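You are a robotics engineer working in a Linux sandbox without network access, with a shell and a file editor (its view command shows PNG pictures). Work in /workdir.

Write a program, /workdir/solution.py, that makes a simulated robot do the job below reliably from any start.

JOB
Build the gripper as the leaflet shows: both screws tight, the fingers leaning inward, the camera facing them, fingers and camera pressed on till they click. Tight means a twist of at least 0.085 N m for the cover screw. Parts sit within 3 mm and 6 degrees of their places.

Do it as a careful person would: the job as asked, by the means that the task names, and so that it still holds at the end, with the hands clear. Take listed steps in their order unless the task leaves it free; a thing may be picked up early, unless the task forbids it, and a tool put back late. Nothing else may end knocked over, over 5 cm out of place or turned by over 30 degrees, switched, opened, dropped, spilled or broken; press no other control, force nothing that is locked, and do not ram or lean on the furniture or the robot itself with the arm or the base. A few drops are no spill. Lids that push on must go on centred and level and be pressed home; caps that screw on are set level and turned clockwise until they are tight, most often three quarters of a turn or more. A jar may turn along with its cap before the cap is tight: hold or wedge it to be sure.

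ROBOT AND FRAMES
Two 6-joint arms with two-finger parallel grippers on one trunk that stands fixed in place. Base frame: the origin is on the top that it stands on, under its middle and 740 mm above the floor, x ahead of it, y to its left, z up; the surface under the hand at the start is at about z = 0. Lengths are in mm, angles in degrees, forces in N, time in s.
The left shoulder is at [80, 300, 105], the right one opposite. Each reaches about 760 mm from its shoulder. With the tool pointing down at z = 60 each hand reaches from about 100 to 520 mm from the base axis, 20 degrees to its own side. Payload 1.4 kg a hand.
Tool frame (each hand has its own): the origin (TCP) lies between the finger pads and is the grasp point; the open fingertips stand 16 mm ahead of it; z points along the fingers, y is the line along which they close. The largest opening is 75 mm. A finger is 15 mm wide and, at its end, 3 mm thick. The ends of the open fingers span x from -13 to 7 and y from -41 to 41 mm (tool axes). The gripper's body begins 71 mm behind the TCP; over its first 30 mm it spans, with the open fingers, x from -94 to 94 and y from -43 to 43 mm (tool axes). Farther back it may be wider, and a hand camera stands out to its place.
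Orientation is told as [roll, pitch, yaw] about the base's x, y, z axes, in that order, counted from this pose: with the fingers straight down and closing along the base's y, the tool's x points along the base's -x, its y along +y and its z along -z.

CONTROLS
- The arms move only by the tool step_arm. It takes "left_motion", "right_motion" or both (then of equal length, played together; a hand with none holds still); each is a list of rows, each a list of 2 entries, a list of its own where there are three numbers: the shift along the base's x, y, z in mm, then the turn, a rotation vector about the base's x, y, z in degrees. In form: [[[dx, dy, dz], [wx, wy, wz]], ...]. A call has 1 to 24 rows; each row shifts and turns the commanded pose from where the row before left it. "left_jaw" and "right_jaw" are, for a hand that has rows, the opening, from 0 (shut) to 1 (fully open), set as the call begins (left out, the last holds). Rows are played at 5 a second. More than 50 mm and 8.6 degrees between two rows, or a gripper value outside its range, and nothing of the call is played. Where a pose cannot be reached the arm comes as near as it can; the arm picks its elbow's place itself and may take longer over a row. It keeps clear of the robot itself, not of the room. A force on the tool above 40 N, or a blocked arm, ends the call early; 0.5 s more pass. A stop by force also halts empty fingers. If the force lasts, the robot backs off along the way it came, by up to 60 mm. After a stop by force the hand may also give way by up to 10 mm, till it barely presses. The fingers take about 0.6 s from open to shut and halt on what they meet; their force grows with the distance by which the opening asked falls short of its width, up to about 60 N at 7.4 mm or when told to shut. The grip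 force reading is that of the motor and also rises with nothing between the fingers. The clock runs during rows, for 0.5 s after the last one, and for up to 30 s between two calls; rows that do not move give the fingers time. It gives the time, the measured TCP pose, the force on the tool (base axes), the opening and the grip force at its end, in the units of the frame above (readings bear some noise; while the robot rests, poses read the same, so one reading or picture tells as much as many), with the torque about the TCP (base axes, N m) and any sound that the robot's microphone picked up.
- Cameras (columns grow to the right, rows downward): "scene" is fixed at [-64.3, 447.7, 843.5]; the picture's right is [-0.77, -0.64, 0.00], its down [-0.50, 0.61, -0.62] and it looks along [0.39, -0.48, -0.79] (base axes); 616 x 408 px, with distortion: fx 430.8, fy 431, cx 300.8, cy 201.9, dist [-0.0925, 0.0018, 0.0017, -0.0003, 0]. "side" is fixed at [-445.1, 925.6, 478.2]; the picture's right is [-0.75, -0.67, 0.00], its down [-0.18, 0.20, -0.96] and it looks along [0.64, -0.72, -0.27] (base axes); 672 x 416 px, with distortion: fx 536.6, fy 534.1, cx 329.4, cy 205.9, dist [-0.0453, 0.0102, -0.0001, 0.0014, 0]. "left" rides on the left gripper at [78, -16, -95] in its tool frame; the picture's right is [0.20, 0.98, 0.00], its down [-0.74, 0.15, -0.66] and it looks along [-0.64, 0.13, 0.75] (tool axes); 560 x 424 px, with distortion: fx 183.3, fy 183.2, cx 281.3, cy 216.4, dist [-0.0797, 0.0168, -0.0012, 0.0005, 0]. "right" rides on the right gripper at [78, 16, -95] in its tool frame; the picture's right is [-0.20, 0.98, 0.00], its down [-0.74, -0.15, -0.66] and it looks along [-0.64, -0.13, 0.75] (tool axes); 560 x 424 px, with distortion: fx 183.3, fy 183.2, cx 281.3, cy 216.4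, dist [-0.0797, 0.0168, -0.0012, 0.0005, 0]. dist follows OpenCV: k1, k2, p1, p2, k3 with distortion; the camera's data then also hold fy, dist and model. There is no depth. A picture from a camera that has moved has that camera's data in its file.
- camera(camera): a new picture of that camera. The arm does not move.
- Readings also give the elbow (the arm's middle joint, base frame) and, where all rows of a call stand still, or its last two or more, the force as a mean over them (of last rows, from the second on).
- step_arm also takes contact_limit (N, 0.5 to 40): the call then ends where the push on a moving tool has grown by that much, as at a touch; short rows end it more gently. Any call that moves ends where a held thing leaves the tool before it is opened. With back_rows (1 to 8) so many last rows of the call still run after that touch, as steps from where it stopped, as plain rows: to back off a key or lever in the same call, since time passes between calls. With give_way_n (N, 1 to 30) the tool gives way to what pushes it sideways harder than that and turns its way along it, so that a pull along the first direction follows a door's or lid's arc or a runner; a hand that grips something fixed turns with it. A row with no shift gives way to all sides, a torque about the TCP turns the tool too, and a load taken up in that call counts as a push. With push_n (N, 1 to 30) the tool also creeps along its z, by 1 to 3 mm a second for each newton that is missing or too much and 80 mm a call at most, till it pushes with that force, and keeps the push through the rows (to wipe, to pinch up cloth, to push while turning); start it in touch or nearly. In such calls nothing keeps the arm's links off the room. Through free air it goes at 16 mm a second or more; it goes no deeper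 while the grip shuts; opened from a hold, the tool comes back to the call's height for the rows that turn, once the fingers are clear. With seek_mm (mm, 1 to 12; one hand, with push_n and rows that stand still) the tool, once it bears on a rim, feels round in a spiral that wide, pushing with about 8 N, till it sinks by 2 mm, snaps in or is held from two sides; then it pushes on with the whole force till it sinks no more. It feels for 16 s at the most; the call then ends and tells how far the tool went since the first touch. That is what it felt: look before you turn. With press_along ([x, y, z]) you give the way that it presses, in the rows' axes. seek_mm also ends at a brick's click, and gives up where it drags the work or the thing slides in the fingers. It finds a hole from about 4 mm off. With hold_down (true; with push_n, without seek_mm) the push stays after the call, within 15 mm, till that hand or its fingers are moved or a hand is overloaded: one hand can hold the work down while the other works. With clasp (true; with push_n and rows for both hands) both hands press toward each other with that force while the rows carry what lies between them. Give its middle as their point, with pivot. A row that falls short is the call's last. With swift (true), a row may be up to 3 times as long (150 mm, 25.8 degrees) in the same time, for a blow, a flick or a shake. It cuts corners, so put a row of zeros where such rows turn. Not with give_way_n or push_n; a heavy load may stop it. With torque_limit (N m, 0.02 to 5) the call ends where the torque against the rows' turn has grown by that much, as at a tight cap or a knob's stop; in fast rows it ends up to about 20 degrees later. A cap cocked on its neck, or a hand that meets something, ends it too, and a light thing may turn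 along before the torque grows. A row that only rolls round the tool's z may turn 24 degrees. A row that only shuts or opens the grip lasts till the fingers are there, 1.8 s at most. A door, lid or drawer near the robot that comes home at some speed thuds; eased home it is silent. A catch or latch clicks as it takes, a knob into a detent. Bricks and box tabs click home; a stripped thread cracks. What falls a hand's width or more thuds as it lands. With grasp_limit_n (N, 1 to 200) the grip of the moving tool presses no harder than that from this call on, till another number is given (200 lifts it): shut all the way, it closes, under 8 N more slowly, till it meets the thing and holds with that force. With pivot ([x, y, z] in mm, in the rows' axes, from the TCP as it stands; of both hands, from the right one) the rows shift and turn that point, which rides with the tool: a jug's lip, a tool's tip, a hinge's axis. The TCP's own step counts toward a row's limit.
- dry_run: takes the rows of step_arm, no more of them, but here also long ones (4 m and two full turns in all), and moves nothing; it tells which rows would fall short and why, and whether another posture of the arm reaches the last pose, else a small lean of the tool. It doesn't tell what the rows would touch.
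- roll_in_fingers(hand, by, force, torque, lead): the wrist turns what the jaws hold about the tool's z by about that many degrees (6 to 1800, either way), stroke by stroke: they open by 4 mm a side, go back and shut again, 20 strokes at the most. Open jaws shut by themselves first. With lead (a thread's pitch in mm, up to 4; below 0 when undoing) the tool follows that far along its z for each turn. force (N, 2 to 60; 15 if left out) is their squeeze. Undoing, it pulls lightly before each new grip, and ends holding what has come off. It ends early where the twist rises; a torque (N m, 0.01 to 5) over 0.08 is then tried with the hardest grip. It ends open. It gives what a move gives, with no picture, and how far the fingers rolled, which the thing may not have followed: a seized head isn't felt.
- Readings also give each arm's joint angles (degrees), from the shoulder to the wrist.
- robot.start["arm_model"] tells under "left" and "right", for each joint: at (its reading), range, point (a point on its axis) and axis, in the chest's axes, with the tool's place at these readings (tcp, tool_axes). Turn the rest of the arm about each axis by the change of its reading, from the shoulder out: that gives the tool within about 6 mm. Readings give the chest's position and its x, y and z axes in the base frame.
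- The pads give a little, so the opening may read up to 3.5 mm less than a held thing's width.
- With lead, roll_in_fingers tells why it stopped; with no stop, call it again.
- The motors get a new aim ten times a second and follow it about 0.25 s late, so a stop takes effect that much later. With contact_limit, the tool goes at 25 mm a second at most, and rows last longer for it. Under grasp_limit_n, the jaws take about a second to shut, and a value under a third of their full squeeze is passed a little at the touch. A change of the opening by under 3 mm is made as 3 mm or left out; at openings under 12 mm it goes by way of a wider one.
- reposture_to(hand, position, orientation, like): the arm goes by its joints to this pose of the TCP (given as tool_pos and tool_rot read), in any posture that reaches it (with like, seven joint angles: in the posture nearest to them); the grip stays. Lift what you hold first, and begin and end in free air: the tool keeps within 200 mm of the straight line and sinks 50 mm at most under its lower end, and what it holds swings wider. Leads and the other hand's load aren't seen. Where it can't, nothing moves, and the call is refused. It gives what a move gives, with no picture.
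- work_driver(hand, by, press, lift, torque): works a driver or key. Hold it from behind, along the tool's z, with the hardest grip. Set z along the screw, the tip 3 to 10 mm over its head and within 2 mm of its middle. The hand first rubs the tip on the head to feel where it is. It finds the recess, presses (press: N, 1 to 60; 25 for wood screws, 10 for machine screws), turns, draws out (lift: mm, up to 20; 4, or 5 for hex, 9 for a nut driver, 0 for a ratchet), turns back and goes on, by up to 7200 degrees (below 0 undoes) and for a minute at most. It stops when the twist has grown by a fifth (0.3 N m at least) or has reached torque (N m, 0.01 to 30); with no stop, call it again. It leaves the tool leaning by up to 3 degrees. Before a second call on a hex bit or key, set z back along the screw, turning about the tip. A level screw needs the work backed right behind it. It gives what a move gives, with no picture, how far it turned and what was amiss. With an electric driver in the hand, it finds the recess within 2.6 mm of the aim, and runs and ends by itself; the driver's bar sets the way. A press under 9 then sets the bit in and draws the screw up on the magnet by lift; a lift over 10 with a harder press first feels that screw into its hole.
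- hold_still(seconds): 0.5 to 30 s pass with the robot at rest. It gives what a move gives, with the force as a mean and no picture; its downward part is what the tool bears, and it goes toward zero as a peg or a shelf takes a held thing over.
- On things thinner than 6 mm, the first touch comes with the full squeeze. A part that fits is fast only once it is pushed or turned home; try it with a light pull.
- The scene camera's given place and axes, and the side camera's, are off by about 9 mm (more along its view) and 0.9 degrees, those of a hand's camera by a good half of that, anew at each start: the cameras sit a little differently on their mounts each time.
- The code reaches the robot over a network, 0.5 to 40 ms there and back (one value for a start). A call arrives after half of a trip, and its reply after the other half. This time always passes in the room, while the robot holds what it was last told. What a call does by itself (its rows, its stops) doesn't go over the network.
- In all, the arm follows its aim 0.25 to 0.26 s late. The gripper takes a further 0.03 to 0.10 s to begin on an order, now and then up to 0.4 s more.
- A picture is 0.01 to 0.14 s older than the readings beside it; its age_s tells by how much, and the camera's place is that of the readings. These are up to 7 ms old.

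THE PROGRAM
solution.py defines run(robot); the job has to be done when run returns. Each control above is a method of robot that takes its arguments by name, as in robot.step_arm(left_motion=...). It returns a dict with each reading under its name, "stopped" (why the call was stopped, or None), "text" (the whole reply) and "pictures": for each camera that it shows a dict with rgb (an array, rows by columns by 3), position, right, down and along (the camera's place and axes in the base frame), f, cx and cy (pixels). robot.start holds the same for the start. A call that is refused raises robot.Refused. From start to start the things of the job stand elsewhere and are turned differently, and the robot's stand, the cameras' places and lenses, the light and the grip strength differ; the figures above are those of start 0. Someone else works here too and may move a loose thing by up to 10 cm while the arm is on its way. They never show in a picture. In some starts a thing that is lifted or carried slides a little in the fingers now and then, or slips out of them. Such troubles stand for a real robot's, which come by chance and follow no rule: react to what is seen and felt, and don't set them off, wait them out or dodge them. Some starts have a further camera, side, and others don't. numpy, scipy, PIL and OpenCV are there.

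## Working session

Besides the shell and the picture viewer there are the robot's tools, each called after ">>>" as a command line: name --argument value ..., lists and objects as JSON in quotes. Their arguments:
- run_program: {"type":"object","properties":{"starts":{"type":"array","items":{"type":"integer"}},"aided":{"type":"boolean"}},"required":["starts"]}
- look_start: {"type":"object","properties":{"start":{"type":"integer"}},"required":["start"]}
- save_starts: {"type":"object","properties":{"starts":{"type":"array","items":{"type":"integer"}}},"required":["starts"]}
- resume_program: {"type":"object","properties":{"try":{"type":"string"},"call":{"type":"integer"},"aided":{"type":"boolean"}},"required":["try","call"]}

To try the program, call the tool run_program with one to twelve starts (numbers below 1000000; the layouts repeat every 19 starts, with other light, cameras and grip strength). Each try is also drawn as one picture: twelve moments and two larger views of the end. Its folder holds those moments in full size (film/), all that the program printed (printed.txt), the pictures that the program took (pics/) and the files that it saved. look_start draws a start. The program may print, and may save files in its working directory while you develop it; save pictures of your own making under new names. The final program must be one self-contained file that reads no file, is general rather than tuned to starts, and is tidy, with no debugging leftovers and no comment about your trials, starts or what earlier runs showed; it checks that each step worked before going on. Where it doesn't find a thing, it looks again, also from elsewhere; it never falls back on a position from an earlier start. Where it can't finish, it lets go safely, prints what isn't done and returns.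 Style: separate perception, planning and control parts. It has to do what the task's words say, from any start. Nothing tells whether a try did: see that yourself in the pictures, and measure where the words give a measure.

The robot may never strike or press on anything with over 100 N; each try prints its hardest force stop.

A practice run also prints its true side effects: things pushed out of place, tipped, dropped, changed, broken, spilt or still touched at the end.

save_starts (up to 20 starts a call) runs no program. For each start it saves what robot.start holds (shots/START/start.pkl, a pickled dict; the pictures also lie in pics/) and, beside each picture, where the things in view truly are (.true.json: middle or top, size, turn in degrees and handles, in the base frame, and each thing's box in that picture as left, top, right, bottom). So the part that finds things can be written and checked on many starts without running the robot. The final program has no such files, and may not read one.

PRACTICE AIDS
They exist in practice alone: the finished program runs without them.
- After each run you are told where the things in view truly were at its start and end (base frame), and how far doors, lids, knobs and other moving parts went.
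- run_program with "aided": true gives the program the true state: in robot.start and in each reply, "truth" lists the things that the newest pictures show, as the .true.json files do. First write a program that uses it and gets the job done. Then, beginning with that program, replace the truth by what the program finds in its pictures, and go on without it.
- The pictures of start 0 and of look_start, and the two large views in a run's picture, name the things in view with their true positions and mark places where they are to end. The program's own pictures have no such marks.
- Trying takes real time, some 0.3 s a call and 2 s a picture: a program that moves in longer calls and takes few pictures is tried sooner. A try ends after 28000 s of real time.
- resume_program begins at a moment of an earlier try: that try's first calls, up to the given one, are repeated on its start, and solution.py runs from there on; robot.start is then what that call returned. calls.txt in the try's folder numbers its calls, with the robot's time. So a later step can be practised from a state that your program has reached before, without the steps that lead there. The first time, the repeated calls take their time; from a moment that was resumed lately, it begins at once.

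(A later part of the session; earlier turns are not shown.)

>>> run_program --starts '[0,2,4,5,8,18]' --aided true

```text
start 0: the program ran to its end; ended at 758 s after 509 calls; force stops 0; side effects: none; picture: runs/033_start0/film.png
truly, at the start (base frame, mm): gripper motor middle [380.0, 358.0, 19.0], turned -7.0 degrees; drive pinion middle [140.0, 89.0, 5.0], turned -9.0 degrees; toothed slide middle [242.0, 30.0, 14.0], turned -165.0 degrees; toothed slide middle [410.0, 124.0, 14.0], turned -12.0 degrees; slotted cover middle [281.0, 237.0, 8.0], turned 162.0 degrees; fingertip middle [450.0, 7.0, 12.0], turned -83.0 degrees; fingertip middle [496.0, -232.0, 12.0], turned 116.0 degrees; camera post middle [389.0, -215.0, 47.0], turned -98.0 degrees; cover screw middle [368.0, -25.0, 17.0], turned -172.0 degrees; cover screw middle [327.0, -348.0, 9.0], turned 89.0 degrees; gripper finger middle [407.0, 221.0, 30.0], turned 158.0 degrees; gripper finger middle [252.0, -217.0, 30.0], turned 128.0 degrees; wrist camera middle [122.0, -187.0, 17.0], turned -36.0 degrees; t-handle hex key middle [382.0, -260.0, 57.0], turned -98.0 degrees; tool holder middle [391.0, -200.0, 13.0], turned -98.0 degrees; parts bin middle [605.0, 370.0, 63.0], turned -90.0 degrees
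truly, at the end (base frame, mm): gripper motor middle [330.0, 20.0, 43.0], turned -90.0 degrees; drive pinion middle [330.0, 20.0, 57.0], turned -95.0 degrees; toothed slide middle [323.0, 8.0, 66.0], turned -90.0 degrees; toothed slide middle [338.0, 31.0, 66.0], turned 91.0 degrees; slotted cover middle [330.0, 20.0, 71.0], turned -90.0 degrees; fingertip middle [330.0, 35.0, 125.0], turned -90.0 degrees; fingertip middle [330.0, 3.0, 125.0], turned -91.0 degrees; camera post middle [383.0, 20.0, 75.0], turned -90.0 degrees; cover screw middle [298.0, 20.0, 70.0], turned 132.0 degrees; cover screw middle [362.0, 20.0, 70.0], turned 123.0 degrees; gripper finger middle [330.0, 47.0, 98.0], turned 90.0 degrees; gripper finger middle [330.0, -9.0, 98.0], turned -91.0 degrees; wrist camera middle [379.0, 20.0, 124.0], turned -90.0 degrees; t-handle hex key middle [382.0, -260.0, 57.0], turned -98.0 degrees; tool holder middle [391.0, -200.0, 13.0], turned -98.0 degrees; parts bin middle [605.0, 370.0, 63.0], turned -90.0 degrees
camera post left (None,0.74)
inspect camera post right (0.81,0.84)
over (0.81,0.82) True T[-0.4 0.9 0.1 y0 t0/0]
lifted [0.47 -0.00 -1.17 -0.00 0.13 -0.00] (None) 6.80 T[-0.5 0.3 0.2 y0 t0/0]
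arrived (0.84,0.91) [-2.24 -0.74 34.40] 6.80 T[-0.2 0.5 -0.1 y-0 t0/1]
tried (0.82,0.89) [0.00 0.00] [-0.45 0.43 12.40] [0.87 1.57 0.69]
pushed 8.00 [-0.66 -1.00 -1.51] [0.58 0.29 7.67] ()
relaxed [-1.33 -0.43 0.02] [1.40 1.90 1.00]
left (0.82,0.85) [-0.03 -0.10 -0.36 0.06 0.10 0.03] T[-0.1 0.3 0.6 y-0 t0/0]
== camerapost: call 438, t=650.4
camera 0.70 right G(180,w32,lip0) 0.78 0 False
over (0.68,0.83) False T[1.5 -1.5 -0.0 y0 t0/0]
  ! 444 {'right hand out of reach, approached as far as the arm can': "row 1 (row 1: the arm would meet the robot's body; short by 9.0 mm and 1.0 degrees)"}
camera: the right arm fell short: right hand out of reach, approached as far as the arm can
camera 0.39 right G(180,w32,lip0) 0.78 0 False
over (0.71,0.75) False T[1.8 -1.7 -0.0 y0 t0/0]
  ! 449 {'right hand out of reach, approached as far as the arm can': "row 1 (row 1: the arm would meet the robot's body; short by 6.0 mm and 1.0 degrees)"}
camera: the right arm fell short: right hand out of reach, approached as far as the arm can
camera 0.36 right G(0,w32,lip0) 0.97 None [188.00 -36.54 0.00 0.00 0.00 30.00]
over (0.82,0.82) False T[0.2 0.2 -0.0 y-1 t0/0]
  ! 454 {'right hand out of reach, approached as far as the arm can': "row 2 (row 2: the arm would meet the robot's body; short by 5.0 mm and 0.0 degrees)"}
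camera: the right arm fell short: right hand out of reach, approached as far as the arm can
camera 0.31 left G(-90,w42,lip0) 0.78 None [190.00 -36.00 0.00 0.00 0.00 0.00]
over (None,0.86) False T[1.5 0.5 -0.0 y-0 t0/0]
lifted [-0.09 0.03 0.52 -0.19 -0.02 0.01] (0.87) 41.00 T[0.8 0.4 -1.1 y0 t0/1]
set down [0.39 -1.46 -0.48 -0.25 -0.01 0.05] [0.36 0.14 2.43]
camera 0.90 left G(0,w32,lip0) 0.90 0 False
over (0.73,0.83) False T[-0.6 0.1 -0.0 y-2 t0/0]
lifted [0.80 -0.00 -0.02 -0.01 -0.12 0.00] (0.78) 31.20 T[-0.2 -0.0 0.2 y-0 t0/0]
arrived (0.83,0.82,0.82) [-1.57 -4.63 16.71] 31.20 T[0.4 -1.1 -0.4 y-1 t1/1]
tried (0.85,0.66,0.82) [0.00 0.00] [1.19 1.19 11.00] [1.03 -0.85 2.64]
tried (0.83,0.68,0.83) [-0.00 0.00] [-0.07 0.05 2.48] [0.99 -0.53 0.93]
  ! 504 {'heard': 'snap'}
pushed 25.50 [-2.36 -2.10 -2.97] [-0.53 0.44 19.12] (snap)
relaxed [-1.00 -0.83 1.17] [-1.10 0.80 -1.60]
left (None,0.81) [-0.08 0.00 0.24 -0.05 -0.02 -0.02] T[-0.0 0.0 0.2 y-0 t0/0]
== camera: call 508, t=753.9

start 2: the program ran to its end; ended at 693 s after 459 calls; force stops 0; side effects: none; picture: runs/033_start2/film.png
truly, at the start (base frame, mm): gripper motor middle [220.0, 38.0, 19.0], turned 108.0 degrees; drive pinion middle [168.0, 183.0, 5.0], turned 70.0 degrees; toothed slide middle [212.0, -194.0, 14.0], turned -164.0 degrees; toothed slide middle [376.0, 89.0, 14.0], turned 102.0 degrees; slotted cover middle [343.0, 227.0, 8.0], turned -91.0 degrees; fingertip middle [221.0, -131.0, 12.0], turned 75.0 degrees; fingertip middle [203.0, -40.0, 12.0], turned -174.0 degrees; camera post middle [451.0, -300.0, 47.0], turned -101.0 degrees; cover screw middle [266.0, 5.0, 9.0], turned 128.0 degrees; cover screw middle [393.0, -35.0, 17.0], turned -143.0 degrees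; gripper finger middle [254.0, -375.0, 30.0], turned 6.0 degrees; gripper finger middle [358.0, -214.0, 30.0], turned 37.0 degrees; wrist camera middle [483.0, -80.0, 17.0], turned -74.0 degrees; t-handle hex key middle [442.0, -346.0, 57.0], turned -101.0 degrees; tool holder middle [454.0, -285.0, 13.0], turned -101.0 degrees; parts bin middle [605.0, 270.0, 63.0], turned -90.0 degrees
truly, at the end (base frame, mm): gripper motor middle [330.0, -80.0, 43.0], turned 90.0 degrees; drive pinion middle [330.0, -81.0, 57.0], turned -177.0 degrees; toothed slide middle [322.0, -95.0, 66.0], turned -90.0 degrees; toothed slide middle [338.0, -67.0, 66.0], turned 90.0 degrees; slotted cover middle [330.0, -80.0, 71.0], turned 90.0 degrees; fingertip middle [330.0, -63.0, 125.0], turned 90.0 degrees; fingertip middle [330.0, -99.0, 125.0], turned 91.0 degrees; camera post middle [383.0, -80.0, 75.0], turned -89.0 degrees; cover screw middle [298.0, -80.0, 70.0], turned 38.0 degrees; cover screw middle [362.0, -80.0, 70.0], turned 127.0 degrees; gripper finger middle [330.0, -111.0, 98.0], turned -90.0 degrees; gripper finger middle [330.0, -51.0, 98.0], turned 90.0 degrees; wrist camera middle [379.0, -80.0, 124.0], turned -90.0 degrees; t-handle hex key middle [442.0, -346.0, 57.0], turned -101.0 degrees; tool holder middle [454.0, -285.0, 13.0], turned -101.0 degrees; parts bin middle [605.0, 430.0, 63.0], turned -88.0 degrees
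 0.03] T[-0.2 0.6 0.7 y0 t0/0]
== secondfinger: call 317, t=479.7
first fingertip 0.90 right G(90,w14,lip0) 0.90 0 False
over (0.88,0.88) False T[-1.7 -0.6 0.5 y1 t0/0]
lifted [-0.16 -0.39 0.26 0.09 0.02 -0.01] (0.81) 12.30 T[-0.3 -0.8 0.3 y0 t0/0]
arrived (0.96,0.79,0.92) [-3.67 -2.54 22.32] 12.30 T[0.0 -0.2 0.0 y0 t1/0]
tried (0.97,0.86,0.88) [0.00 0.00] [2.32 -2.07 0.44] [0.59 -0.09 6.96]
pushed 20.00 [2.24 -2.44 -0.80] [0.82 0.35 19.79] ()
relaxed [1.99 -1.07 0.50] [-0.50 -0.20 -0.80]
left (0.95,0.92) [1.63 -0.28 0.34 0.03 0.21 0.32] T[-0.1 -0.5 -0.0 y-0 t0/1]
== firstfingertip: call 347, t=522.0
second fingertip 0.90 right G(0,w18,lip0) 0.90 0 False
over (0.80,0.89) False T[-1.3 -0.2 0.5 y1 t0/0]
lifted [0.05 0.13 0.74 0.02 0.00 -0.01] (0.83) 16.20 T[-0.7 -0.4 -0.6 y1 t0/0]
arrived (0.93,0.79,0.83) [-1.33 3.01 25.29] 16.20 T[-0.5 0.1 -0.0 y0 t1/1]
tried (0.93,0.75,0.83) [0.00 0.00] [-1.54 2.22 0.12] [0.45 1.25 4.98]
pushed 20.00 [-0.79 1.42 -1.48] [-0.55 0.08 20.32] ()
relaxed [1.01 0.88 -0.02] [0.00 0.00 0.90]
left (0.93,0.97) [0.08 -0.10 0.31 -0.04 0.00 0.08] T[-0.5 0.6 -0.0 y-0 t0/0]
== secondfingertip: call 375, t=561.6
camera post 0.90 right G(90,w14,lip0) 0.90 0 False
over (None,0.74) False T[-2.0 1.7 0.2 y2 t0/0]
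lifted [-0.08 0.75 1.19 0.78 0.04 -0.02] (0.79) 12.90 T[-2.6 0.6 0.1 y1 t1/1]
arrived (None,0.78) [1.64 -0.41 32.15] 12.90 T[-1.2 -0.6 0.1 y1 t1/0]
tried (None,None) [0.00 0.00] [-0.39 1.38 12.06] [1.45 0.48 0.35]
pushed 8.00 [0.20 1.07 -0.75] [-0.38 -0.34 7.34] ()
relaxed [0.30 1.98 -0.07] [-0.20 -0.20 -0.30]
left (None,0.76) [0.10 0.12 0.22 -0.01 0.07 0.05] T[-0.7 0.0 0.1 y1 t0/0]
== camerapost: call 397, t=592.5
camera 0.27 left G(180,w32,lip0) 0.68 None [188.00 3.46 0.00 0.00 0.00 30.00]
over (0.65,0.80) False T[-8.9 -1.9 -0.0 y179 t0/0]
missed 23.10 T[-6.9 14.9 -0.0 y177 t2/0]
camera: the camera was not between the fingers
hunt camera [488.04 -79.10 10.00] 3 ((0.66,(491.00,-61.00)))
camera 0.78 left G(0,w32,lip0) 0.78 0 False
over (0.72,0.74) False T[-1.2 -0.9 -0.0 y1 t0/0]
lifted [0.23 -0.05 -2.94 -0.02 -0.00 0.05] (0.77) 30.90 T[-0.7 -0.9 -0.2 y1 t0/0]
arrived (None,0.80,0.74) [-2.75 -1.46 20.09] 30.90 T[-0.9 0.5 0.4 y0 t1/0]
tried (None,0.82,0.76) [0.00 0.00] [-0.15 0.26 1.32] [1.25 -0.91 0.24]
  ! 454 {'heard': 'snap'}
pushed 21.25 [-2.04 -0.61 -5.16] [-0.19 0.47 16.35] (snap)
relaxed [0.48 0.61 -0.95] [-0.30 0.20 0.50]
left (None,0.78) [-0.05 0.05 -0.73 -0.17 -0.10 0.07] T[-0.5 -0.1 0.4 y-1 t0/0]
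== camera: call 458, t=687.2

start 4: the program ran to its end; ended at 2454 s after 1093 calls; force stops 0; side effects: none; picture: runs/033_start4/film.png
truly, at the start (base frame, mm): gripper motor middle [497.0, -56.0, 19.0], turned 82.0 degrees; drive pinion middle [265.0, 85.0, 5.0], turned 139.0 degrees; toothed slide middle [426.0, 137.0, 14.0], turned -96.0 degrees; toothed slide middle [147.0, 226.0, 14.0], turned -68.0 degrees; slotted cover middle [405.0, 260.0, 8.0], turned -21.0 degrees; fingertip middle [240.0, 218.0, 12.0], turned -121.0 degrees; fingertip middle [243.0, -221.0, 12.0], turned 67.0 degrees; camera post middle [398.0, -206.0, 47.0], turned -101.0 degrees; cover screw middle [292.0, -38.0, 9.0], turned 134.0 degrees; cover screw middle [375.0, -74.0, 9.0], turned 177.0 degrees; gripper finger middle [298.0, 155.0, 30.0], turned 72.0 degrees; gripper finger middle [505.0, -119.0, 30.0], turned 49.0 degrees; wrist camera middle [187.0, -264.0, 17.0], turned 33.0 degrees; t-handle hex key middle [388.0, -251.0, 57.0], turned -101.0 degrees; tool holder middle [400.0, -191.0, 13.0], turned -101.0 degrees; parts bin middle [655.0, 370.0, 63.0], turned -90.0 degrees
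truly, at the end (base frame, mm): gripper motor middle [380.0, 20.0, 43.0], turned 90.0 degrees; drive pinion middle [380.0, 20.0, 57.0], turned -179.0 degrees; toothed slide middle [372.0, 7.0, 66.0], turned -91.0 degrees; toothed slide middle [388.0, 33.0, 66.0], turned 90.0 degrees; slotted cover middle [380.0, 20.0, 71.0], turned -90.0 degrees; fingertip middle [240.0, 218.0, 12.0], turned -121.0 degrees; fingertip middle [243.0, -221.0, 12.0], turned 67.0 degrees; camera post middle [398.0, -206.0, 47.0], turned -101.0 degrees; cover screw middle [412.0, 20.0, 70.0], turned 44.0 degrees; cover screw middle [375.0, -74.0, 9.0], turned 177.0 degrees; gripper finger middle [298.0, 155.0, 30.0], turned 72.0 degrees; gripper finger middle [503.0, -118.0, 30.0], turned 48.0 degrees; wrist camera middle [187.0, -264.0, 17.0], turned 33.0 degrees; t-handle hex key middle [388.0, -251.0, 57.0], turned -101.0 degrees; tool holder middle [400.0, -191.0, 13.0], turned -101.0 degrees; parts bin middle [655.0, 370.0, 63.0], turned -90.0 degrees
one),(0.07,(-33.00,-136.00)),(0.05,(297.00,134.00)),(0.03,(566.00,-408.00)),(0.05,(206.00,-265.00)),(0.00,None),(0.00,None),(0.00,None),(0.01,(430.00,-200.00)),(0.03,(595.00,-189.00)),(0.02,(442.00,-149.00)),(0.03,(680.00,-366.00)),(0.00,None),(0.03,(658.00,-355.00)),(0.02,(380.00,-277.00)),(0.04,(59.00,-26.00)),(0.03,(594.00,-500.00)),(0.03,(644.00,-357.00)),(0.03,(108.00,-356.00)),(0.03,(677.00,-194.00)),(0.05,(609.00,-524.00)),(0.00,(106.00,-267.00)),(0.00,None),(0.01,(107.00,-295.00)),(0.02,(107.00,-201.00)),(0.03,(424.00,-230.00)),(0.01,(108.00,-319.00)),(0.00,None),(0.00,None),(0.00,None))
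first screw 0.90 left G(15,w9.9,lip0) 0.90 0 False
inspect screw left (0.79,None)
inspect screw left (0.82,None)
inspect screw left (None,None)
first screw: the screw is not where it was
hunt screw [450.06 68.10 10.00] 3 ((0.04,(488.00,-98.00)),(0.00,(244.00,122.00)),(0.05,(537.00,288.00)),(0.00,(556.00,-215.00)),(0.00,None),(0.10,(526.00,349.00)),(0.03,(375.00,-147.00)),(0.00,None),(0.00,None),(0.05,(525.00,320.00)),(0.00,None),(0.00,(437.00,-50.00)),(0.00,None),(0.00,None),(0.00,(412.00,15.00)),(0.06,(361.00,-218.00)),(0.00,None),(0.03,(428.00,-96.00)),(0.00,None),(0.00,None),(0.03,(630.00,276.00)),(0.00,None),(0.06,(563.00,-71.00)),(0.00,None),(0.00,None),(0.00,None),(0.00,None),(0.00,None),(0.04,(700.00,275.00)),(0.00,None),(0.00,None),(0.00,None),(0.04,(453.00,57.00)),(0.00,(447.00,-129.00)),(0.00,None),(0.00,None),(0.00,None),(0.00,None),(0.00,None),(0.04,(595.00,-100.00)))
hunt screw [572.35 68.10 10.00] 5 ((0.04,(505.00,-102.00)),(0.00,(245.00,122.00)),(0.04,(533.00,289.00)),(0.00,None),(0.00,None),(0.00,(554.00,-215.00)),(0.00,(271.00,126.00)),(0.04,(530.00,318.00)),(0.10,(526.00,349.00)),(0.00,None),(0.05,(373.00,-148.00)),(0.00,None),(0.00,(518.00,-149.00)),(0.00,None),(0.05,(361.00,-218.00)),(0.00,None),(0.03,(606.00,273.00)),(0.00,None),(0.05,(560.00,-130.00)),(0.04,(563.00,-71.00)),(0.06,(441.00,-92.00)),(0.00,None),(0.00,None),(0.00,None),(0.22,(469.00,-43.00)),(0.00,None),(0.00,None),(0.00,None),(0.05,(702.00,276.00)),(0.01,(416.00,-97.00)),(0.02,(564.00,-39.00)),(0.00,None),(0.00,None),(0.00,None),(0.00,None),(0.00,None),(0.00,None),(0.00,None),(0.00,None),(0.00,None))
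first screw 0.90 right G(75,w9.9,lip0) 0.90 0 False
over (0.88,None) False T[-93.9 -30.5 0.0 y0 t0/0]
inspect screw right (0.95,None)
inspect screw right (0.83,None)
inspect screw right (0.84,None)
first screw: the screw is not where it was
FAILED the first screw could not be fitted

start 5: the program ran to its end; ended at 534 s after 366 calls; force stops 0; side effects: none; picture: runs/033_start5/film.png
truly, at the start (base frame, mm): gripper motor middle [513.0, 58.0, 19.0], turned -103.0 degrees; drive pinion middle [516.0, 225.0, 5.0], turned 94.0 degrees; toothed slide middle [207.0, 246.0, 14.0], turned -34.0 degrees; toothed slide middle [466.0, 228.0, 14.0], turned -83.0 degrees; slotted cover middle [458.0, 448.0, 8.0], turned 86.0 degrees; fingertip middle [547.0, -190.0, 12.0], turned -90.0 degrees; fingertip middle [298.0, -24.0, 12.0], turned 150.0 degrees; camera post middle [438.0, -99.0, 47.0], turned -88.0 degrees; cover screw middle [255.0, -34.0, 9.0], turned 178.0 degrees; cover screw middle [522.0, 158.0, 9.0], turned 130.0 degrees; gripper finger middle [191.0, 4.0, 30.0], turned -113.0 degrees; gripper finger middle [281.0, -192.0, 30.0], turned 98.0 degrees; wrist camera middle [401.0, -229.0, 17.0], turned -139.0 degrees; t-handle hex key middle [440.0, -146.0, 57.0], turned -88.0 degrees; tool holder middle [438.0, -84.0, 13.0], turned -88.0 degrees; filament spool middle [665.0, -350.0, 31.0], turned -71.0 degrees
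truly, at the end (base frame, mm): gripper motor middle [380.0, 120.0, 43.0], turned -90.0 degrees; drive pinion middle [379.0, 120.0, 57.0], turned -2.0 degrees; toothed slide middle [387.0, 133.0, 66.0], turned 90.0 degrees; toothed slide middle [372.0, 107.0, 66.0], turned -90.0 degrees; slotted cover middle [380.0, 120.0, 71.0], turned -90.0 degrees; fingertip middle [274.0, 120.0, 9.0], turned 40.0 degrees; fingertip middle [380.0, 104.0, 125.0], turned -90.0 degrees; camera post middle [438.0, -99.0, 47.0], turned -88.0 degrees; cover screw middle [412.0, 120.0, 70.0], turned 75.0 degrees; cover screw middle [348.0, 120.0, 70.0], turned 39.0 degrees; gripper finger middle [380.0, 91.0, 98.0], turned -90.0 degrees; gripper finger middle [379.0, 149.0, 98.0], turned 90.0 degrees; wrist camera middle [401.0, -229.0, 17.0], turned -139.0 degrees; tool holder middle [438.0, -84.0, 13.0], turned -88.0 degrees; t-handle hex key middle [440.0, -146.0, 57.0], turned -88.0 degrees; leaflet middle [672.0, 117.0, 133.0], turned -91.0 degrees
0.97 left G(0,w22.1,lip0) 0.97 0 False
over (0.87,0.80) False T[-1.9 0.1 0.0 y-0 t0/0]
lifted [-0.27 -0.04 -0.06 0.01 -0.14 0.02] (0.66) 21.40 T[-1.2 0.6 -0.3 y-0 t0/0]
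arrived (0.94,0.77,None) [0.97 -2.89 22.30] 21.40 T[0.1 -0.9 -0.5 y0 t0/0]
tried (None,0.84,None) [0.00 0.00] [-0.06 1.59 10.67] [0.97 -0.38 3.76]
tried (None,0.80,None) [-0.00 0.00] [-0.19 -0.32 3.36] [1.31 -0.79 0.49]
  ! 277 {'heard': 'snap'}
pushed 21.25 [-0.15 -0.28 -3.51] [0.73 -0.29 16.99] (snap)
relaxed [-0.51 0.60 -0.84] [0.30 1.30 3.00]
left (0.94,0.79) [-0.09 0.07 -0.52 -0.02 -0.06 -0.03] T[0.2 -1.1 0.3 y-0 t0/0]
== firstfinger: call 281, t=417.9
second finger 0.78 left G(180,w22.1,lip0) 0.78 0 False
over (None,0.81) False T[-0.0 1.7 0.0 y0 t0/0]
lifted [-0.24 0.06 -0.29 -0.15 0.01 -0.04] (0.75) 21.40 T[-0.2 1.3 -0.1 y0 t0/0]
arrived (0.92,None,0.69) [1.21 0.57 23.56] 21.40 T[0.1 -0.3 -0.5 y-0 t0/0]
tried (0.90,None,0.75) [0.00 0.00] [-0.83 -0.74 9.98] [0.21 0.74 4.25]
tried (0.90,None,0.71) [-0.00 0.00] [0.09 -0.44 4.67] [0.38 0.02 0.40]
  ! 317 {'heard': 'snap'}
pushed 21.25 [1.63 0.42 -3.65] [0.02 0.26 16.09] (snap)
relaxed [-0.08 -0.57 -0.95] [-0.40 0.30 1.30]
left (0.92,0.78) [-0.03 -0.24 -0.08 -0.19 0.11 -0.36] T[-0.4 -0.3 0.1 y0 t0/0]
== secondfinger: call 321, t=467.5
first fingertip 0.93 left G(90,w14,lip0) 0.97 0 False
over (0.89,0.91) False T[-1.0 -0.8 0.5 y1 t0/0]
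lifted [0.05 0.16 -0.12 -0.01 -0.01 0.01] (0.87) 12.50 T[-1.8 0.1 -0.8 y-0 t0/0]
arrived (0.91,0.82,0.78) [-0.47 -3.95 22.84] 12.50 T[1.0 0.0 -1.3 y-1 t0/0]
tried (0.92,0.80,0.70) [0.00 0.00] [-1.68 -0.34 0.16] [-0.54 0.21 4.90]
pushed 20.00 [-1.13 -0.10 -2.23] [-0.31 -0.12 18.84] ()
relaxed [-1.56 -0.09 1.00] [-0.20 -0.10 0.10]
left (0.94,0.85) [-0.81 -0.14 0.24 0.03 -0.16 -0.01] T[0.2 0.5 0.2 y-0 t0/0]
== firstfingertip: call 350, t=509.5
second fingertip 0.25 right G(0,w18,lip0) 0.97 None [270.00 0.00 0.00 0.00 0.00 0.00]
over (None,0.87) False T[-1.9 -2.1 0.5 y-1 t0/0]
lifted [0.53 0.00 0.55 -0.00 0.01 0.01] (0.87) 16.80 T[-1.2 -2.9 0.5 y-0 t2/2]
  ! 364 {'stopped': 'stopped in row 23 (right hand): the held thing left the tool; the commanded pose is now the measured one', 'heard': 'thud', 'stopped in row 23 (right hand)': 'the held thing left the tool; the commanded pose is now the measured one'}
second fingertip: the right arm fell short: stopped in row 23 (right hand): the held thing left the tool; the commanded pose is now the measured one
== lost: call 365, t=532.2
LOST fingertip [268.99 2.39 29.11]

start 8: the program ran to its end; ended at 375 s after 220 calls; force stops 0; side effects: none; picture: runs/033_start8/film.png
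truly, at the start (base frame, mm): gripper motor middle [288.0, -33.0, 19.0], turned -169.0 degrees; drive pinion middle [433.0, 457.0, 5.0], turned -150.0 degrees; toothed slide middle [215.0, 313.0, 14.0], turned 117.0 degrees; toothed slide middle [322.0, 326.0, 14.0], turned -57.0 degrees; slotted cover middle [483.0, 301.0, 8.0], turned -46.0 degrees; fingertip middle [457.0, 158.0, 12.0], turned 180.0 degrees; fingertip middle [524.0, 160.0, 12.0], turned 143.0 degrees; camera post middle [484.0, -90.0, 47.0], turned -76.0 degrees; cover screw middle [465.0, 126.0, 9.0], turned 98.0 degrees; cover screw middle [428.0, -15.0, 9.0], turned 124.0 degrees; gripper finger middle [358.0, -6.0, 30.0], turned 135.0 degrees; gripper finger middle [491.0, 89.0, 30.0], turned 171.0 degrees; wrist camera middle [169.0, -240.0, 17.0], turned -51.0 degrees; t-handle hex key middle [496.0, -136.0, 57.0], turned -76.0 degrees; tool holder middle [481.0, -75.0, 13.0], turned -76.0 degrees; filament spool middle [665.0, -350.0, 31.0], turned -71.0 degrees
truly, at the end (base frame, mm): gripper motor middle [380.0, 120.0, 43.0], turned -90.0 degrees; drive pinion middle [380.0, 120.0, 57.0], turned 91.0 degrees; toothed slide middle [388.0, 133.0, 66.0], turned 90.0 degrees; toothed slide middle [372.0, 107.0, 66.0], turned -90.0 degrees; slotted cover middle [380.0, 120.0, 71.0], turned 90.0 degrees; fingertip middle [457.0, 158.0, 12.0], turned 180.0 degrees; fingertip middle [524.0, 160.0, 12.0], turned 143.0 degrees; camera post middle [484.0, -90.0, 47.0], turned -76.0 degrees; cover screw middle [412.0, 120.0, 70.0], turned 7.0 degrees; cover screw middle [428.0, -15.0, 9.0], turned 124.0 degrees; gripper finger middle [358.0, -6.0, 30.0], turned 135.0 degrees; gripper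 finger middle [491.0, 89.0, 30.0], turned 171.0 degrees; wrist camera middle [169.0, -240.0, 17.0], turned -51.0 degrees; t-handle hex key middle [496.0, -136.0, 57.0], turned -76.0 degrees; tool holder middle [481.0, -75.0, 13.0], turned -76.0 degrees; filament spool middle [665.0, -350.0, 31.0], turned -71.0 degrees
-1.11 27.49] 20.70 T[0.5 -1.8 -0.0 y-0 t1/0]
tried (0.93,0.87) [0.00 0.00] [-0.08 -0.56 9.41] [0.54 -0.36 -0.45]
tried (0.92,0.86) [0.00 0.00] [-0.57 0.11 -0.60] [-0.31 -0.22 1.52]
pushed 8.00 [-1.11 -0.17 -1.26] [0.06 -0.17 6.46] ()
relaxed [-0.64 0.18 -0.30] [-0.20 0.40 0.20]
left (0.94,0.93) [-0.19 -0.23 -0.11 0.18 0.10 -0.16] T[0.7 -2.0 0.6 y0 t0/0]
== cover: call 186, t=292.8
first screw 0.97 left G(15,w9.9,lip0) 0.97 0 False
inspect screw left (0.92,0.88)
inspect screw left (0.87,0.75)
over (None,None) True T[0.4 -1.7 -0.0 y0 t0/0]
lifted [-0.20 -0.05 -0.66 -0.03 0.09 -0.06] (None) 8.20 T[0.1 -1.8 -1.1 y0 t0/0]
arrived (0.93,0.78) [-1.12 -0.53 15.52] 8.20 T[0.9 -1.9 -0.0 y0 t0/0]
tried (0.92,0.72) [0.00 0.00] [-0.77 0.57 0.11] [0.55 -0.21 1.96]
pushed 4.00 [-0.64 0.31 -0.36] [-1.07 0.73 2.59] ()
relaxed [-0.73 0.40 0.24] [-0.80 1.50 -1.50]
left (0.92,0.77) [-0.04 -0.12 -0.16 0.04 0.00 -0.00] T[0.6 -1.8 0.7 y0 t0/0]
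== firstscrew: call 219, t=341.2
second screw -0.08 left G(15,w9.9,lip3) 0.21 None [270.00 0.00 0.00 0.00 0.00 0.00]
second screw: no hand can take it there
second screw -0.08 left G(15,w9.9,lip3) 0.21 None [270.00 0.00 0.00 0.00 0.00 0.00]
second screw: no hand can take it there
second screw -0.08 left G(15,w9.9,lip3) 0.21 None [270.00 0.00 0.00 0.00 0.00 0.00]
second screw: no hand can take it there
second screw -0.08 left G(15,w9.9,lip3) 0.21 None [270.00 0.00 0.00 0.00 0.00 0.00]
second screw: no hand can take it there
second screw -0.08 left G(15,w9.9,lip3) 0.21 None [270.00 0.00 0.00 0.00 0.00 0.00]
second screw: no hand can take it there
second screw -0.08 left G(15,w9.9,lip3) 0.21 None [270.00 0.00 0.00 0.00 0.00 0.00]
second screw: no hand can take it there
second screw -0.08 left G(15,w9.9,lip3) 0.21 None [270.00 0.00 0.00 0.00 0.00 0.00]
second screw: no hand can take it there
second screw -0.08 left G(15,w9.9,lip3) 0.21 None [270.00 0.00 0.00 0.00 0.00 0.00]
second screw: no hand can take it there
second screw -0.08 left G(15,w9.9,lip3) 0.21 None [270.00 0.00 0.00 0.00 0.00 0.00]
second screw: no hand can take it there
second screw -0.08 left G(15,w9.9,lip3) 0.21 None [270.00 0.00 0.00 0.00 0.00 0.00]
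second screw: no hand can take it there
second screw -0.08 left G(15,w9.9,lip3) 0.21 None [270.00 0.00 0.00 0.00 0.00 0.00]
second screw: no hand can take it there
second screw -0.08 left G(15,w9.9,lip3) 0.21 None [270.00 0.00 0.00 0.00 0.00 0.00]
second screw: no hand can take it there
FAILED the second screw could not be fitted

start 18: the program ran to its end; ended at 893 s after 608 calls; force stops 0; side effects: none; picture: runs/033_start18/film.png
truly, at the start (base frame, mm): gripper motor middle [321.0, 88.0, 19.0], turned -54.0 degrees; drive pinion middle [147.0, -58.0, 5.0], turned -60.0 degrees; toothed slide middle [250.0, 23.0, 14.0], turned 98.0 degrees; toothed slide middle [194.0, 254.0, 14.0], turned -61.0 degrees; slotted cover middle [334.0, 205.0, 8.0], turned 141.0 degrees; fingertip middle [467.0, -368.0, 12.0], turned 72.0 degrees; fingertip middle [142.0, -231.0, 12.0], turned -132.0 degrees; camera post middle [371.0, -400.0, 47.0], turned -86.0 degrees; cover screw middle [453.0, -195.0, 9.0], turned 7.0 degrees; gripper finger middle [144.0, -168.0, 30.0], turned 78.0 degrees; gripper finger middle [437.0, -113.0, 30.0], turned -130.0 degrees; wrist camera middle [289.0, -217.0, 17.0], turned 0.0 degrees; tool holder middle [370.0, -386.0, 13.0], turned -86.0 degrees; t-handle hex key middle [375.0, -447.0, 57.0], turned -86.0 degrees; parts bin middle [605.0, 270.0, 63.0], turned -90.0 degrees; parts bin middle [605.0, 430.0, 63.0], turned -88.0 degrees
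truly, at the end (base frame, mm): gripper motor middle [330.0, -80.0, 43.0], turned -90.0 degrees; drive pinion middle [330.0, -81.0, 57.0], turned -1.0 degrees; toothed slide middle [338.0, -68.0, 66.0], turned 90.0 degrees; toothed slide middle [322.0, -94.0, 66.0], turned -90.0 degrees; slotted cover middle [330.0, -80.0, 71.0], turned 90.0 degrees; fingertip middle [329.0, -98.0, 125.0], turned 91.0 degrees; fingertip middle [330.0, -64.0, 125.0], turned -90.0 degrees; camera post middle [383.0, -80.0, 75.0], turned -90.0 degrees; cover screw middle [362.0, -80.0, 70.0], turned -81.0 degrees; cover screw middle [298.0, -80.0, 70.0], turned -44.0 degrees; gripper finger middle [330.0, -52.0, 98.0], turned 90.0 degrees; gripper finger middle [330.0, -110.0, 98.0], turned -90.0 degrees; wrist camera middle [379.0, -80.0, 124.0], turned -90.0 degrees; t-handle hex key middle [375.0, -447.0, 57.0], turned -86.0 degrees; tool holder middle [370.0, -385.0, 13.0], turned -86.0 degrees; parts bin middle [605.0, 430.0, 63.0], turned -88.0 degrees
lifted [-0.04 0.01 -0.30 -0.11 0.00 -0.00] (0.84) 12.50 T[-2.0 1.1 0.3 y-1 t0/0]
arrived (0.91,0.82,0.94) [-4.31 1.98 20.85] 12.50 T[-1.5 -0.4 0.5 y-0 t1/0]
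tried (0.90,0.84,0.95) [0.00 0.00] [-1.42 -0.89 -1.41] [-0.52 -0.81 5.89]
pushed 20.00 [-1.66 -1.02 -2.70] [-0.70 -0.67 18.16] ()
relaxed [-2.36 -1.20 -0.40] [-0.40 -1.20 -0.90]
left (0.94,0.86) [-0.69 0.08 -0.37 0.01 -0.07 0.08] T[-1.3 -0.9 0.6 y0 t0/0]
== firstfingertip: call 484, t=723.3
second fingertip 0.17 right G(-90,w14,lip0) 0.41 None [190.00 -80.00 0.00 0.00 0.00 30.00]
over (0.81,0.82) False T[-0.1 0.0 0.5 y1 t0/0]
lifted [-0.02 0.35 1.13 -0.29 -0.00 0.00] (0.85) 12.50 T[-0.7 -0.2 -0.2 y0 t0/0]
set down [0.90 0.08 -1.54 0.31 -0.18 -0.21] [-0.12 -0.92 2.97]
second fingertip 0.90 right G(0,w18,lip0) 0.90 0 False
over (0.81,0.95) False T[-1.0 -0.9 0.5 y-0 t0/0]
lifted [0.53 0.08 -0.65 0.01 0.22 -0.00] (0.85) 16.30 T[-0.6 -0.9 -0.4 y-0 t0/0]
arrived (0.95,0.81,0.86) [-0.34 3.50 27.07] 16.30 T[-0.2 -0.7 0.2 y-1 t0/0]
tried (0.94,0.82,0.85) [0.00 0.00] [-1.45 1.53 -0.69] [1.22 1.42 8.44]
pushed 20.00 [-1.68 1.04 -2.63] [-0.90 -0.27 20.53] ()
relaxed [-0.12 0.03 0.11] [1.40 1.00 3.00]
left (0.95,0.93) [0.01 -0.13 0.31 -0.01 -0.01 0.02] T[-0.7 -1.1 -0.1 y-1 t0/0]
== secondfingertip: call 536, t=793.1
camera post 0.84 right G(180,w8,lip0) 0.97 0 False
inspect camera post right (None,0.89)
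inspect camera post right (None,0.71)
over (None,None) True T[-2.7 1.3 -0.0 y-2 t0/0]
lifted [-0.07 0.00 0.33 0.00 -0.16 0.00] (None) 6.80 T[-1.1 0.6 -1.0 y0 t0/0]
arrived (0.88,0.88) [6.74 -1.40 30.65] 6.80 T[-0.1 -0.5 -0.4 y-0 t0/0]
tried (0.83,0.76) [0.00 0.00] [-0.40 0.86 19.69] [1.42 1.03 4.63]
tried (0.84,0.77) [-0.00 0.00] [0.48 -0.28 15.03] [0.42 0.28 -0.05]
pushed 8.00 [0.09 -0.94 -0.89] [-1.13 -0.38 6.30] ()
relaxed [0.19 -0.73 0.11] [0.10 0.00 0.60]
left (0.86,0.75) [-0.03 -0.13 0.18 0.09 -0.05 -0.02] T[-0.2 -0.9 0.1 y-0 t0/0]
== camerapost: call 579, t=849.1
camera 0.90 right G(90,w42,lip0) 0.90 0 False
over (0.88,0.80) False T[-1.6 -1.4 0.0 y-1 t0/0]
lifted [0.04 -0.09 0.50 0.02 0.02 0.01] (0.74) 41.00 T[-1.7 -0.2 -0.1 y-1 t0/0]
arrived (None,0.83,0.73) [0.75 -3.25 23.47] 41.00 T[0.1 -1.4 -0.5 y0 t0/0]
tried (None,0.80,0.76) [0.00 0.00] [0.68 -0.76 2.75] [0.88 1.07 -0.15]
  ! 603 {'heard': 'snap'}
pushed 25.50 [1.64 -1.84 -2.85] [-0.54 -0.16 19.71] (snap)
relaxed [1.59 0.29 0.18] [-0.60 1.20 0.80]
left (None,0.81) [0.22 0.06 0.33 -0.06 -0.05 0.31] T[-0.3 -0.9 -0.4 y-0 t0/0]
== camera: call 607, t=889.0
```

```bash
cd /workdir; for s in 0 2 4 5 8 18; do echo start $s; grep -vE "^(tried|pushed|relaxed|left|over \(0|==|housing)" runs/033_start$s/printed.txt | grep -v "no hand\|-0.08 left" | awk '/^(lifted|arrived)/{ if (match($0,/T\[[^]]*\]/)) { split(substr($0,RSTART+2,RLENGTH-3),a," "); y=substr(a[4],2)+0; split(substr(a[5],2),t,"/"); if (a[1]*a[1]+a[2]*a[2]<12 && a[3]*a[3]<3 && y*y<5 && t[1]<3) next } } /^[a-z ]+ [0-9.]+ (left|right) G.*False$/{next} {print}' | cut -c1-150 | head -32; done
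```

```text
start 0
over (None,0.87) False T[-2.6 -2.2 -0.0 y1 t0/0]
inspect screw right (0.79,0.78)
inspect screw right (0.85,0.72)
over (None,None) True T[-6.2 45.1 53.0 y0 t0/0]
lifted [-0.62 -0.01 -1.63 -0.00 0.23 0.10] (None) 8.70 T[0.1 1.2 0.9 y0 t4/0]
arrived (0.97,None) [0.43 2.40 20.43] 8.70 T[-1.6 0.5 1.0 y0 t4/0]
  ! 300 {'heard': 'snap'}
  ! 334 {'heard': 'snap'}
over (None,0.80) False T[-0.9 1.9 0.5 y0 t0/0]
arrived (0.92,0.85,0.90) [2.80 -0.75 24.51] 16.30 T[-0.0 -1.6 1.9 y-0 t1/0]
inspect camera post left (None,0.74)
inspect camera post right (0.81,0.84)
  ! 444 {'right hand out of reach, approached as far as the arm can': "row 1 (row 1: the arm would meet the robot's body; short by 9.0 mm and 1.0 degr
camera: the right arm fell short: right hand out of reach, approached as far as the arm can
  ! 449 {'right hand out of reach, approached as far as the arm can': "row 1 (row 1: the arm would meet the robot's body; short by 6.0 mm and 1.0 degr
camera: the right arm fell short: right hand out of reach, approached as far as the arm can
camera 0.36 right G(0,w32,lip0) 0.97 None [188.00 -36.54 0.00 0.00 0.00 30.00]
  ! 454 {'right hand out of reach, approached as far as the arm can': "row 2 (row 2: the arm would meet the robot's body; short by 5.0 mm and 0.0 degr
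camera: the right arm fell short: right hand out of reach, approached as far as the arm can
camera 0.31 left G(-90,w42,lip0) 0.78 None [190.00 -36.00 0.00 0.00 0.00 0.00]
over (None,0.86) False T[1.5 0.5 -0.0 y-0 t0/0]
set down [0.39 -1.46 -0.48 -0.25 -0.01 0.05] [0.36 0.14 2.43]
  ! 504 {'heard': 'snap'}
start 2
over (None,0.90) False T[-1.7 -1.7 0.0 y-0 t0/0]
  ! 277 {'heard': 'snap'}
  ! 313 {'heard': 'snap'}
over (None,0.74) False T[-2.0 1.7 0.2 y2 t0/0]
camera 0.27 left G(180,w32,lip0) 0.68 None [188.00 3.46 0.00 0.00 0.00 30.00]
missed 23.10 T[-6.9 14.9 -0.0 y177 t2/0]
camera: the camera was not between the fingers
hunt camera [488.04 -79.10 10.00] 3 ((0.66,(491.00,-61.00)))
  ! 454 {'heard': 'snap'}
start 4
over (None,0.77) False T[0.8 -1.6 0.6 y0 t0/0]
second slide 0.39 left G(90,w10,lip0) 0.97 None [211.81 56.06 0.00 0.00 0.00 120.00]
set down [0.36 0.34 -1.26 -0.12 -0.17 0.24] [-0.39 0.62 3.69]
inspect screw right (0.92,None)
inspect screw right (0.86,None)
first screw: the screw is not in its seat
hunt screw [411.81 20.02 10.00] 3 ((0.16,(375.00,-74.00)),(0.00,(254.00,247.00)),(0.06,(299.00,138.00)),(0.00,None),(0.00,None),(0.00,None),(0.02,(448
hunt screw [534.11 20.02 10.00] 5 ((0.00,(375.00,-76.00)),(0.06,(535.00,281.00)),(0.00,(254.00,247.00)),(0.00,(446.00,-123.00)),(0.00,None),(0.00,None
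hunt screw [449.60 136.33 10.00] 7 ((0.15,(375.00,-75.00)),(0.00,(446.00,-123.00)),(0.00,(581.00,-224.00)),(0.00,None),(0.07,(535.00,279.00)),(0.00,(2
hunt screw [312.87 91.90 10.00] 9 ((0.00,(446.00,-122.00)),(0.00,(581.00,-224.00)),(0.00,None),(0.07,(535.00,279.00)),(0.04,(295.00,143.00)),(0.04,(36
hunt screw [312.87 -51.87 10.00] 11 ((0.00,(446.00,-122.00)),(0.07,(535.00,279.00)),(0.06,(302.00,149.00)),(0.00,(375.00,-276.00)),(0.00,None),(0.00,(
inspect screw right (None,None)
inspect screw right (0.82,None)
inspect screw right (0.73,None)
first screw: the screw is not where it was
hunt screw [534.04 -133.05 10.00] 3 ((0.00,(377.00,-74.00)),(0.03,(407.00,-105.00)),(0.05,(567.00,-401.00)),(0.10,(518.00,-119.00)),(0.02,(679.00,-356
hunt screw [656.33 -133.05 10.00] 5 ((0.00,(376.00,-74.00)),(0.03,(691.00,-358.00)),(0.03,(408.00,-105.00)),(0.11,(518.00,-118.00)),(0.03,(566.00,-407
hunt screw [571.83 -16.74 10.00] 7 ((0.00,(450.00,77.00)),(0.00,None),(0.07,(422.00,156.00)),(0.00,(375.00,-71.00)),(0.02,(419.00,-26.00)),(0.08,(421.
hunt screw [435.10 -61.17 10.00] 9 ((0.00,(375.00,-73.00)),(0.00,None),(0.00,(415.00,118.00)),(0.00,None),(0.06,(297.00,137.00)),(0.06,(424.00,156.00)
hunt screw [435.10 -204.94 10.00] 11 ((0.00,(180.00,-283.00)),(0.00,(176.00,-283.00)),(0.00,(375.00,-73.00)),(0.00,None),(0.00,None),(0.00,(423.00,118
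hunt screw [571.83 -249.36 10.00] 13 ((0.00,(180.00,-283.00)),(0.00,(176.00,-283.00)),(0.00,(375.00,-73.00)),(0.00,None),(0.00,None),(0.00,(423.00,118
hunt screw [434.73 19.98 15.04] 15 ((0.00,(180.00,-283.00)),(0.00,(176.00,-283.00)),(0.03,(304.00,135.00)),(0.00,None),(0.07,(501.00,-124.00)),(0.00,N
hunt screw [329.73 20.25 15.04] 17 ((0.00,(180.00,-283.00)),(0.00,(176.00,-283.00)),(0.02,(436.00,-171.00)),(0.03,(433.00,-181.00)),(0.07,(439.00,74.0
hunt screw [379.54 -57.88 15.05] 19 ((0.08,(496.00,-121.00)),(0.07,(417.00,-262.00)),(0.09,(711.00,-236.00)),(0.02,(570.00,-434.00)),(0.04,(297.00,147
hunt screw [379.93 98.12 15.04] 21 ((0.00,(422.00,-294.00)),(0.09,(298.00,150.00)),(0.00,None),(0.05,(537.00,277.00)),(0.00,(409.00,93.00)),(0.08,(633
hunt screw [361.64 -184.73 15.01] 23 ((0.07,(504.00,-125.00)),(0.00,(515.00,-110.00)),(0.09,(298.00,150.00)),(0.06,(593.00,-196.00)),(0.03,(606.00,-19
hunt screw [436.30 -198.98 14.97] 25 ((0.00,(251.00,140.00)),(0.00,(180.00,-284.00)),(0.00,(174.00,-285.00)),(0.06,(502.00,-126.00)),(0.04,(675.00,-35
hunt screw [416.40 -100.51 15.00] 27 ((0.00,(251.00,140.00)),(0.00,(180.00,-284.00)),(0.11,(444.00,62.00)),(0.00,(310.00,165.00)),(0.00,(174.00,-285.0
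hunt screw [381.54 -283.19 14.97] 29 ((0.19,(451.00,68.00)),(0.00,None),(0.00,None),(0.08,(503.00,-131.00)),(0.03,(612.00,274.00)),(0.04,(689.00,-359.
hunt screw [470.00 -400.00 10.00] 31 ((0.19,(451.00,68.00)),(0.00,None),(0.00,None),(0.06,(488.00,-580.00)),(0.00,None),(0.07,(516.00,-584.00)),(0.08,
hunt screw [470.00 -240.00 10.00] 33 ((0.06,(488.00,-580.00)),(0.22,(445.00,62.00)),(0.00,None),(0.07,(516.00,-584.00)),(0.08,(462.00,-580.00)),(0.00,
inspect screw left (0.80,None)
start 5
inspect toothed slide left (0.89,0.80)
over (None,0.85) False T[0.7 -2.1 0.0 y0 t0/0]
  ! 277 {'heard': 'snap'}
over (None,0.81) False T[-0.0 1.7 0.0 y0 t0/0]
  ! 317 {'heard': 'snap'}
second fingertip 0.25 right G(0,w18,lip0) 0.97 None [270.00 0.00 0.00 0.00 0.00 0.00]
over (None,0.87) False T[-1.9 -2.1 0.5 y-1 t0/0]
  ! 364 {'stopped': 'stopped in row 23 (right hand): the held thing left the tool; the commanded pose is now the measured one', 'heard': 'thud', 'stop
second fingertip: the right arm fell short: stopped in row 23 (right hand): the held thing left the tool; the commanded pose is now the measured one
LOST fingertip [268.99 2.39 29.11]
start 8
over (None,0.84) False T[0.6 -2.9 0.5 y-0 t0/0]
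lifted [0.18 0.87 -0.39 0.06 -0.02 -0.36] (0.83) 25.90 T[1.1 -3.4 -0.7 y0 t0/0]
over (None,0.87) False T[0.5 -1.6 -0.0 y0 t0/0]
over (None,0.82) False T[0.1 -2.8 0.0 y-1 t0/0]
inspect screw left (0.92,0.88)
inspect screw left (0.87,0.75)
over (None,None) True T[0.4 -1.7 -0.0 y0 t0/0]
FAILED the second screw could not be fitted
start 18
hunt screw [385.03 -79.20 15.00] 2 ((0.00,None),(0.00,(383.00,-59.00)),(0.10,(206.00,205.00)),(0.04,(223.00,215.00)),(0.00,(304.00,115.00)),(0.00,(336
hunt screw [280.03 -79.57 15.01] 4 ((0.00,(124.00,-260.00)),(0.10,(206.00,205.00)),(0.00,None),(0.00,(342.00,124.00)),(0.04,(444.00,-102.00)),(0.00,(3
hunt screw [330.31 -157.39 15.00] 6 ((0.00,(124.00,-260.00)),(0.10,(206.00,205.00)),(0.05,(152.00,-176.00)),(0.04,(444.00,-102.00)),(0.00,None),(0.00,
hunt screw [329.76 -1.40 15.01] 8 ((0.00,(124.00,-260.00)),(0.10,(206.00,205.00)),(0.05,(152.00,-176.00)),(0.00,(339.00,118.00)),(0.08,(431.00,-129.00
hunt screw [333.20 -388.24 14.97] 10 ((0.28,(453.00,-194.00)),(0.10,(300.00,90.00)),(0.10,(421.00,-123.00)),(0.10,(458.00,-393.00)),(0.05,(152.00,-176
over (None,0.78) False T[-2.4 -2.7 -0.0 y0 t0/0]
inspect toothed slide left (0.80,None)
inspect toothed slide right (0.93,0.84)
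over (None,0.78) False T[-0.9 0.1 0.0 y0 t0/0]
inspect screw right (0.70,None)
inspect screw right (0.91,0.67)
inspect screw right (0.76,None)
over (None,None) True T[0.2 -1.5 -0.0 y0 t0/0]
lifted [0.00 0.21 0.46 0.02 0.00 -0.03] (None) 8.70 T[-2.2 -3.4 0.1 y0 t3/0]
  ! 400 {'heard': 'snap'}
inspect finger left (None,0.68)
inspect finger left (0.79,None)
inspect finger right (0.83,0.77)
  ! 445 {'heard': 'snap'}
inspect finger left (0.83,None)
inspect finger left (0.74,0.69)
over (None,0.87) False T[-2.5 0.7 0.5 y-1 t0/0]
second fingertip 0.17 right G(-90,w14,lip0) 0.41 None [190.00 -80.00 0.00 0.00 0.00 30.00]
set down [0.90 0.08 -1.54 0.31 -0.18 -0.21] [-0.12 -0.92 2.97]
inspect camera post right (None,0.89)
inspect camera post right (None,0.71)
over (None,None) True T[-2.7 1.3 -0.0 y-2 t0/0]
  ! 603 {'heard': 'snap'}
```

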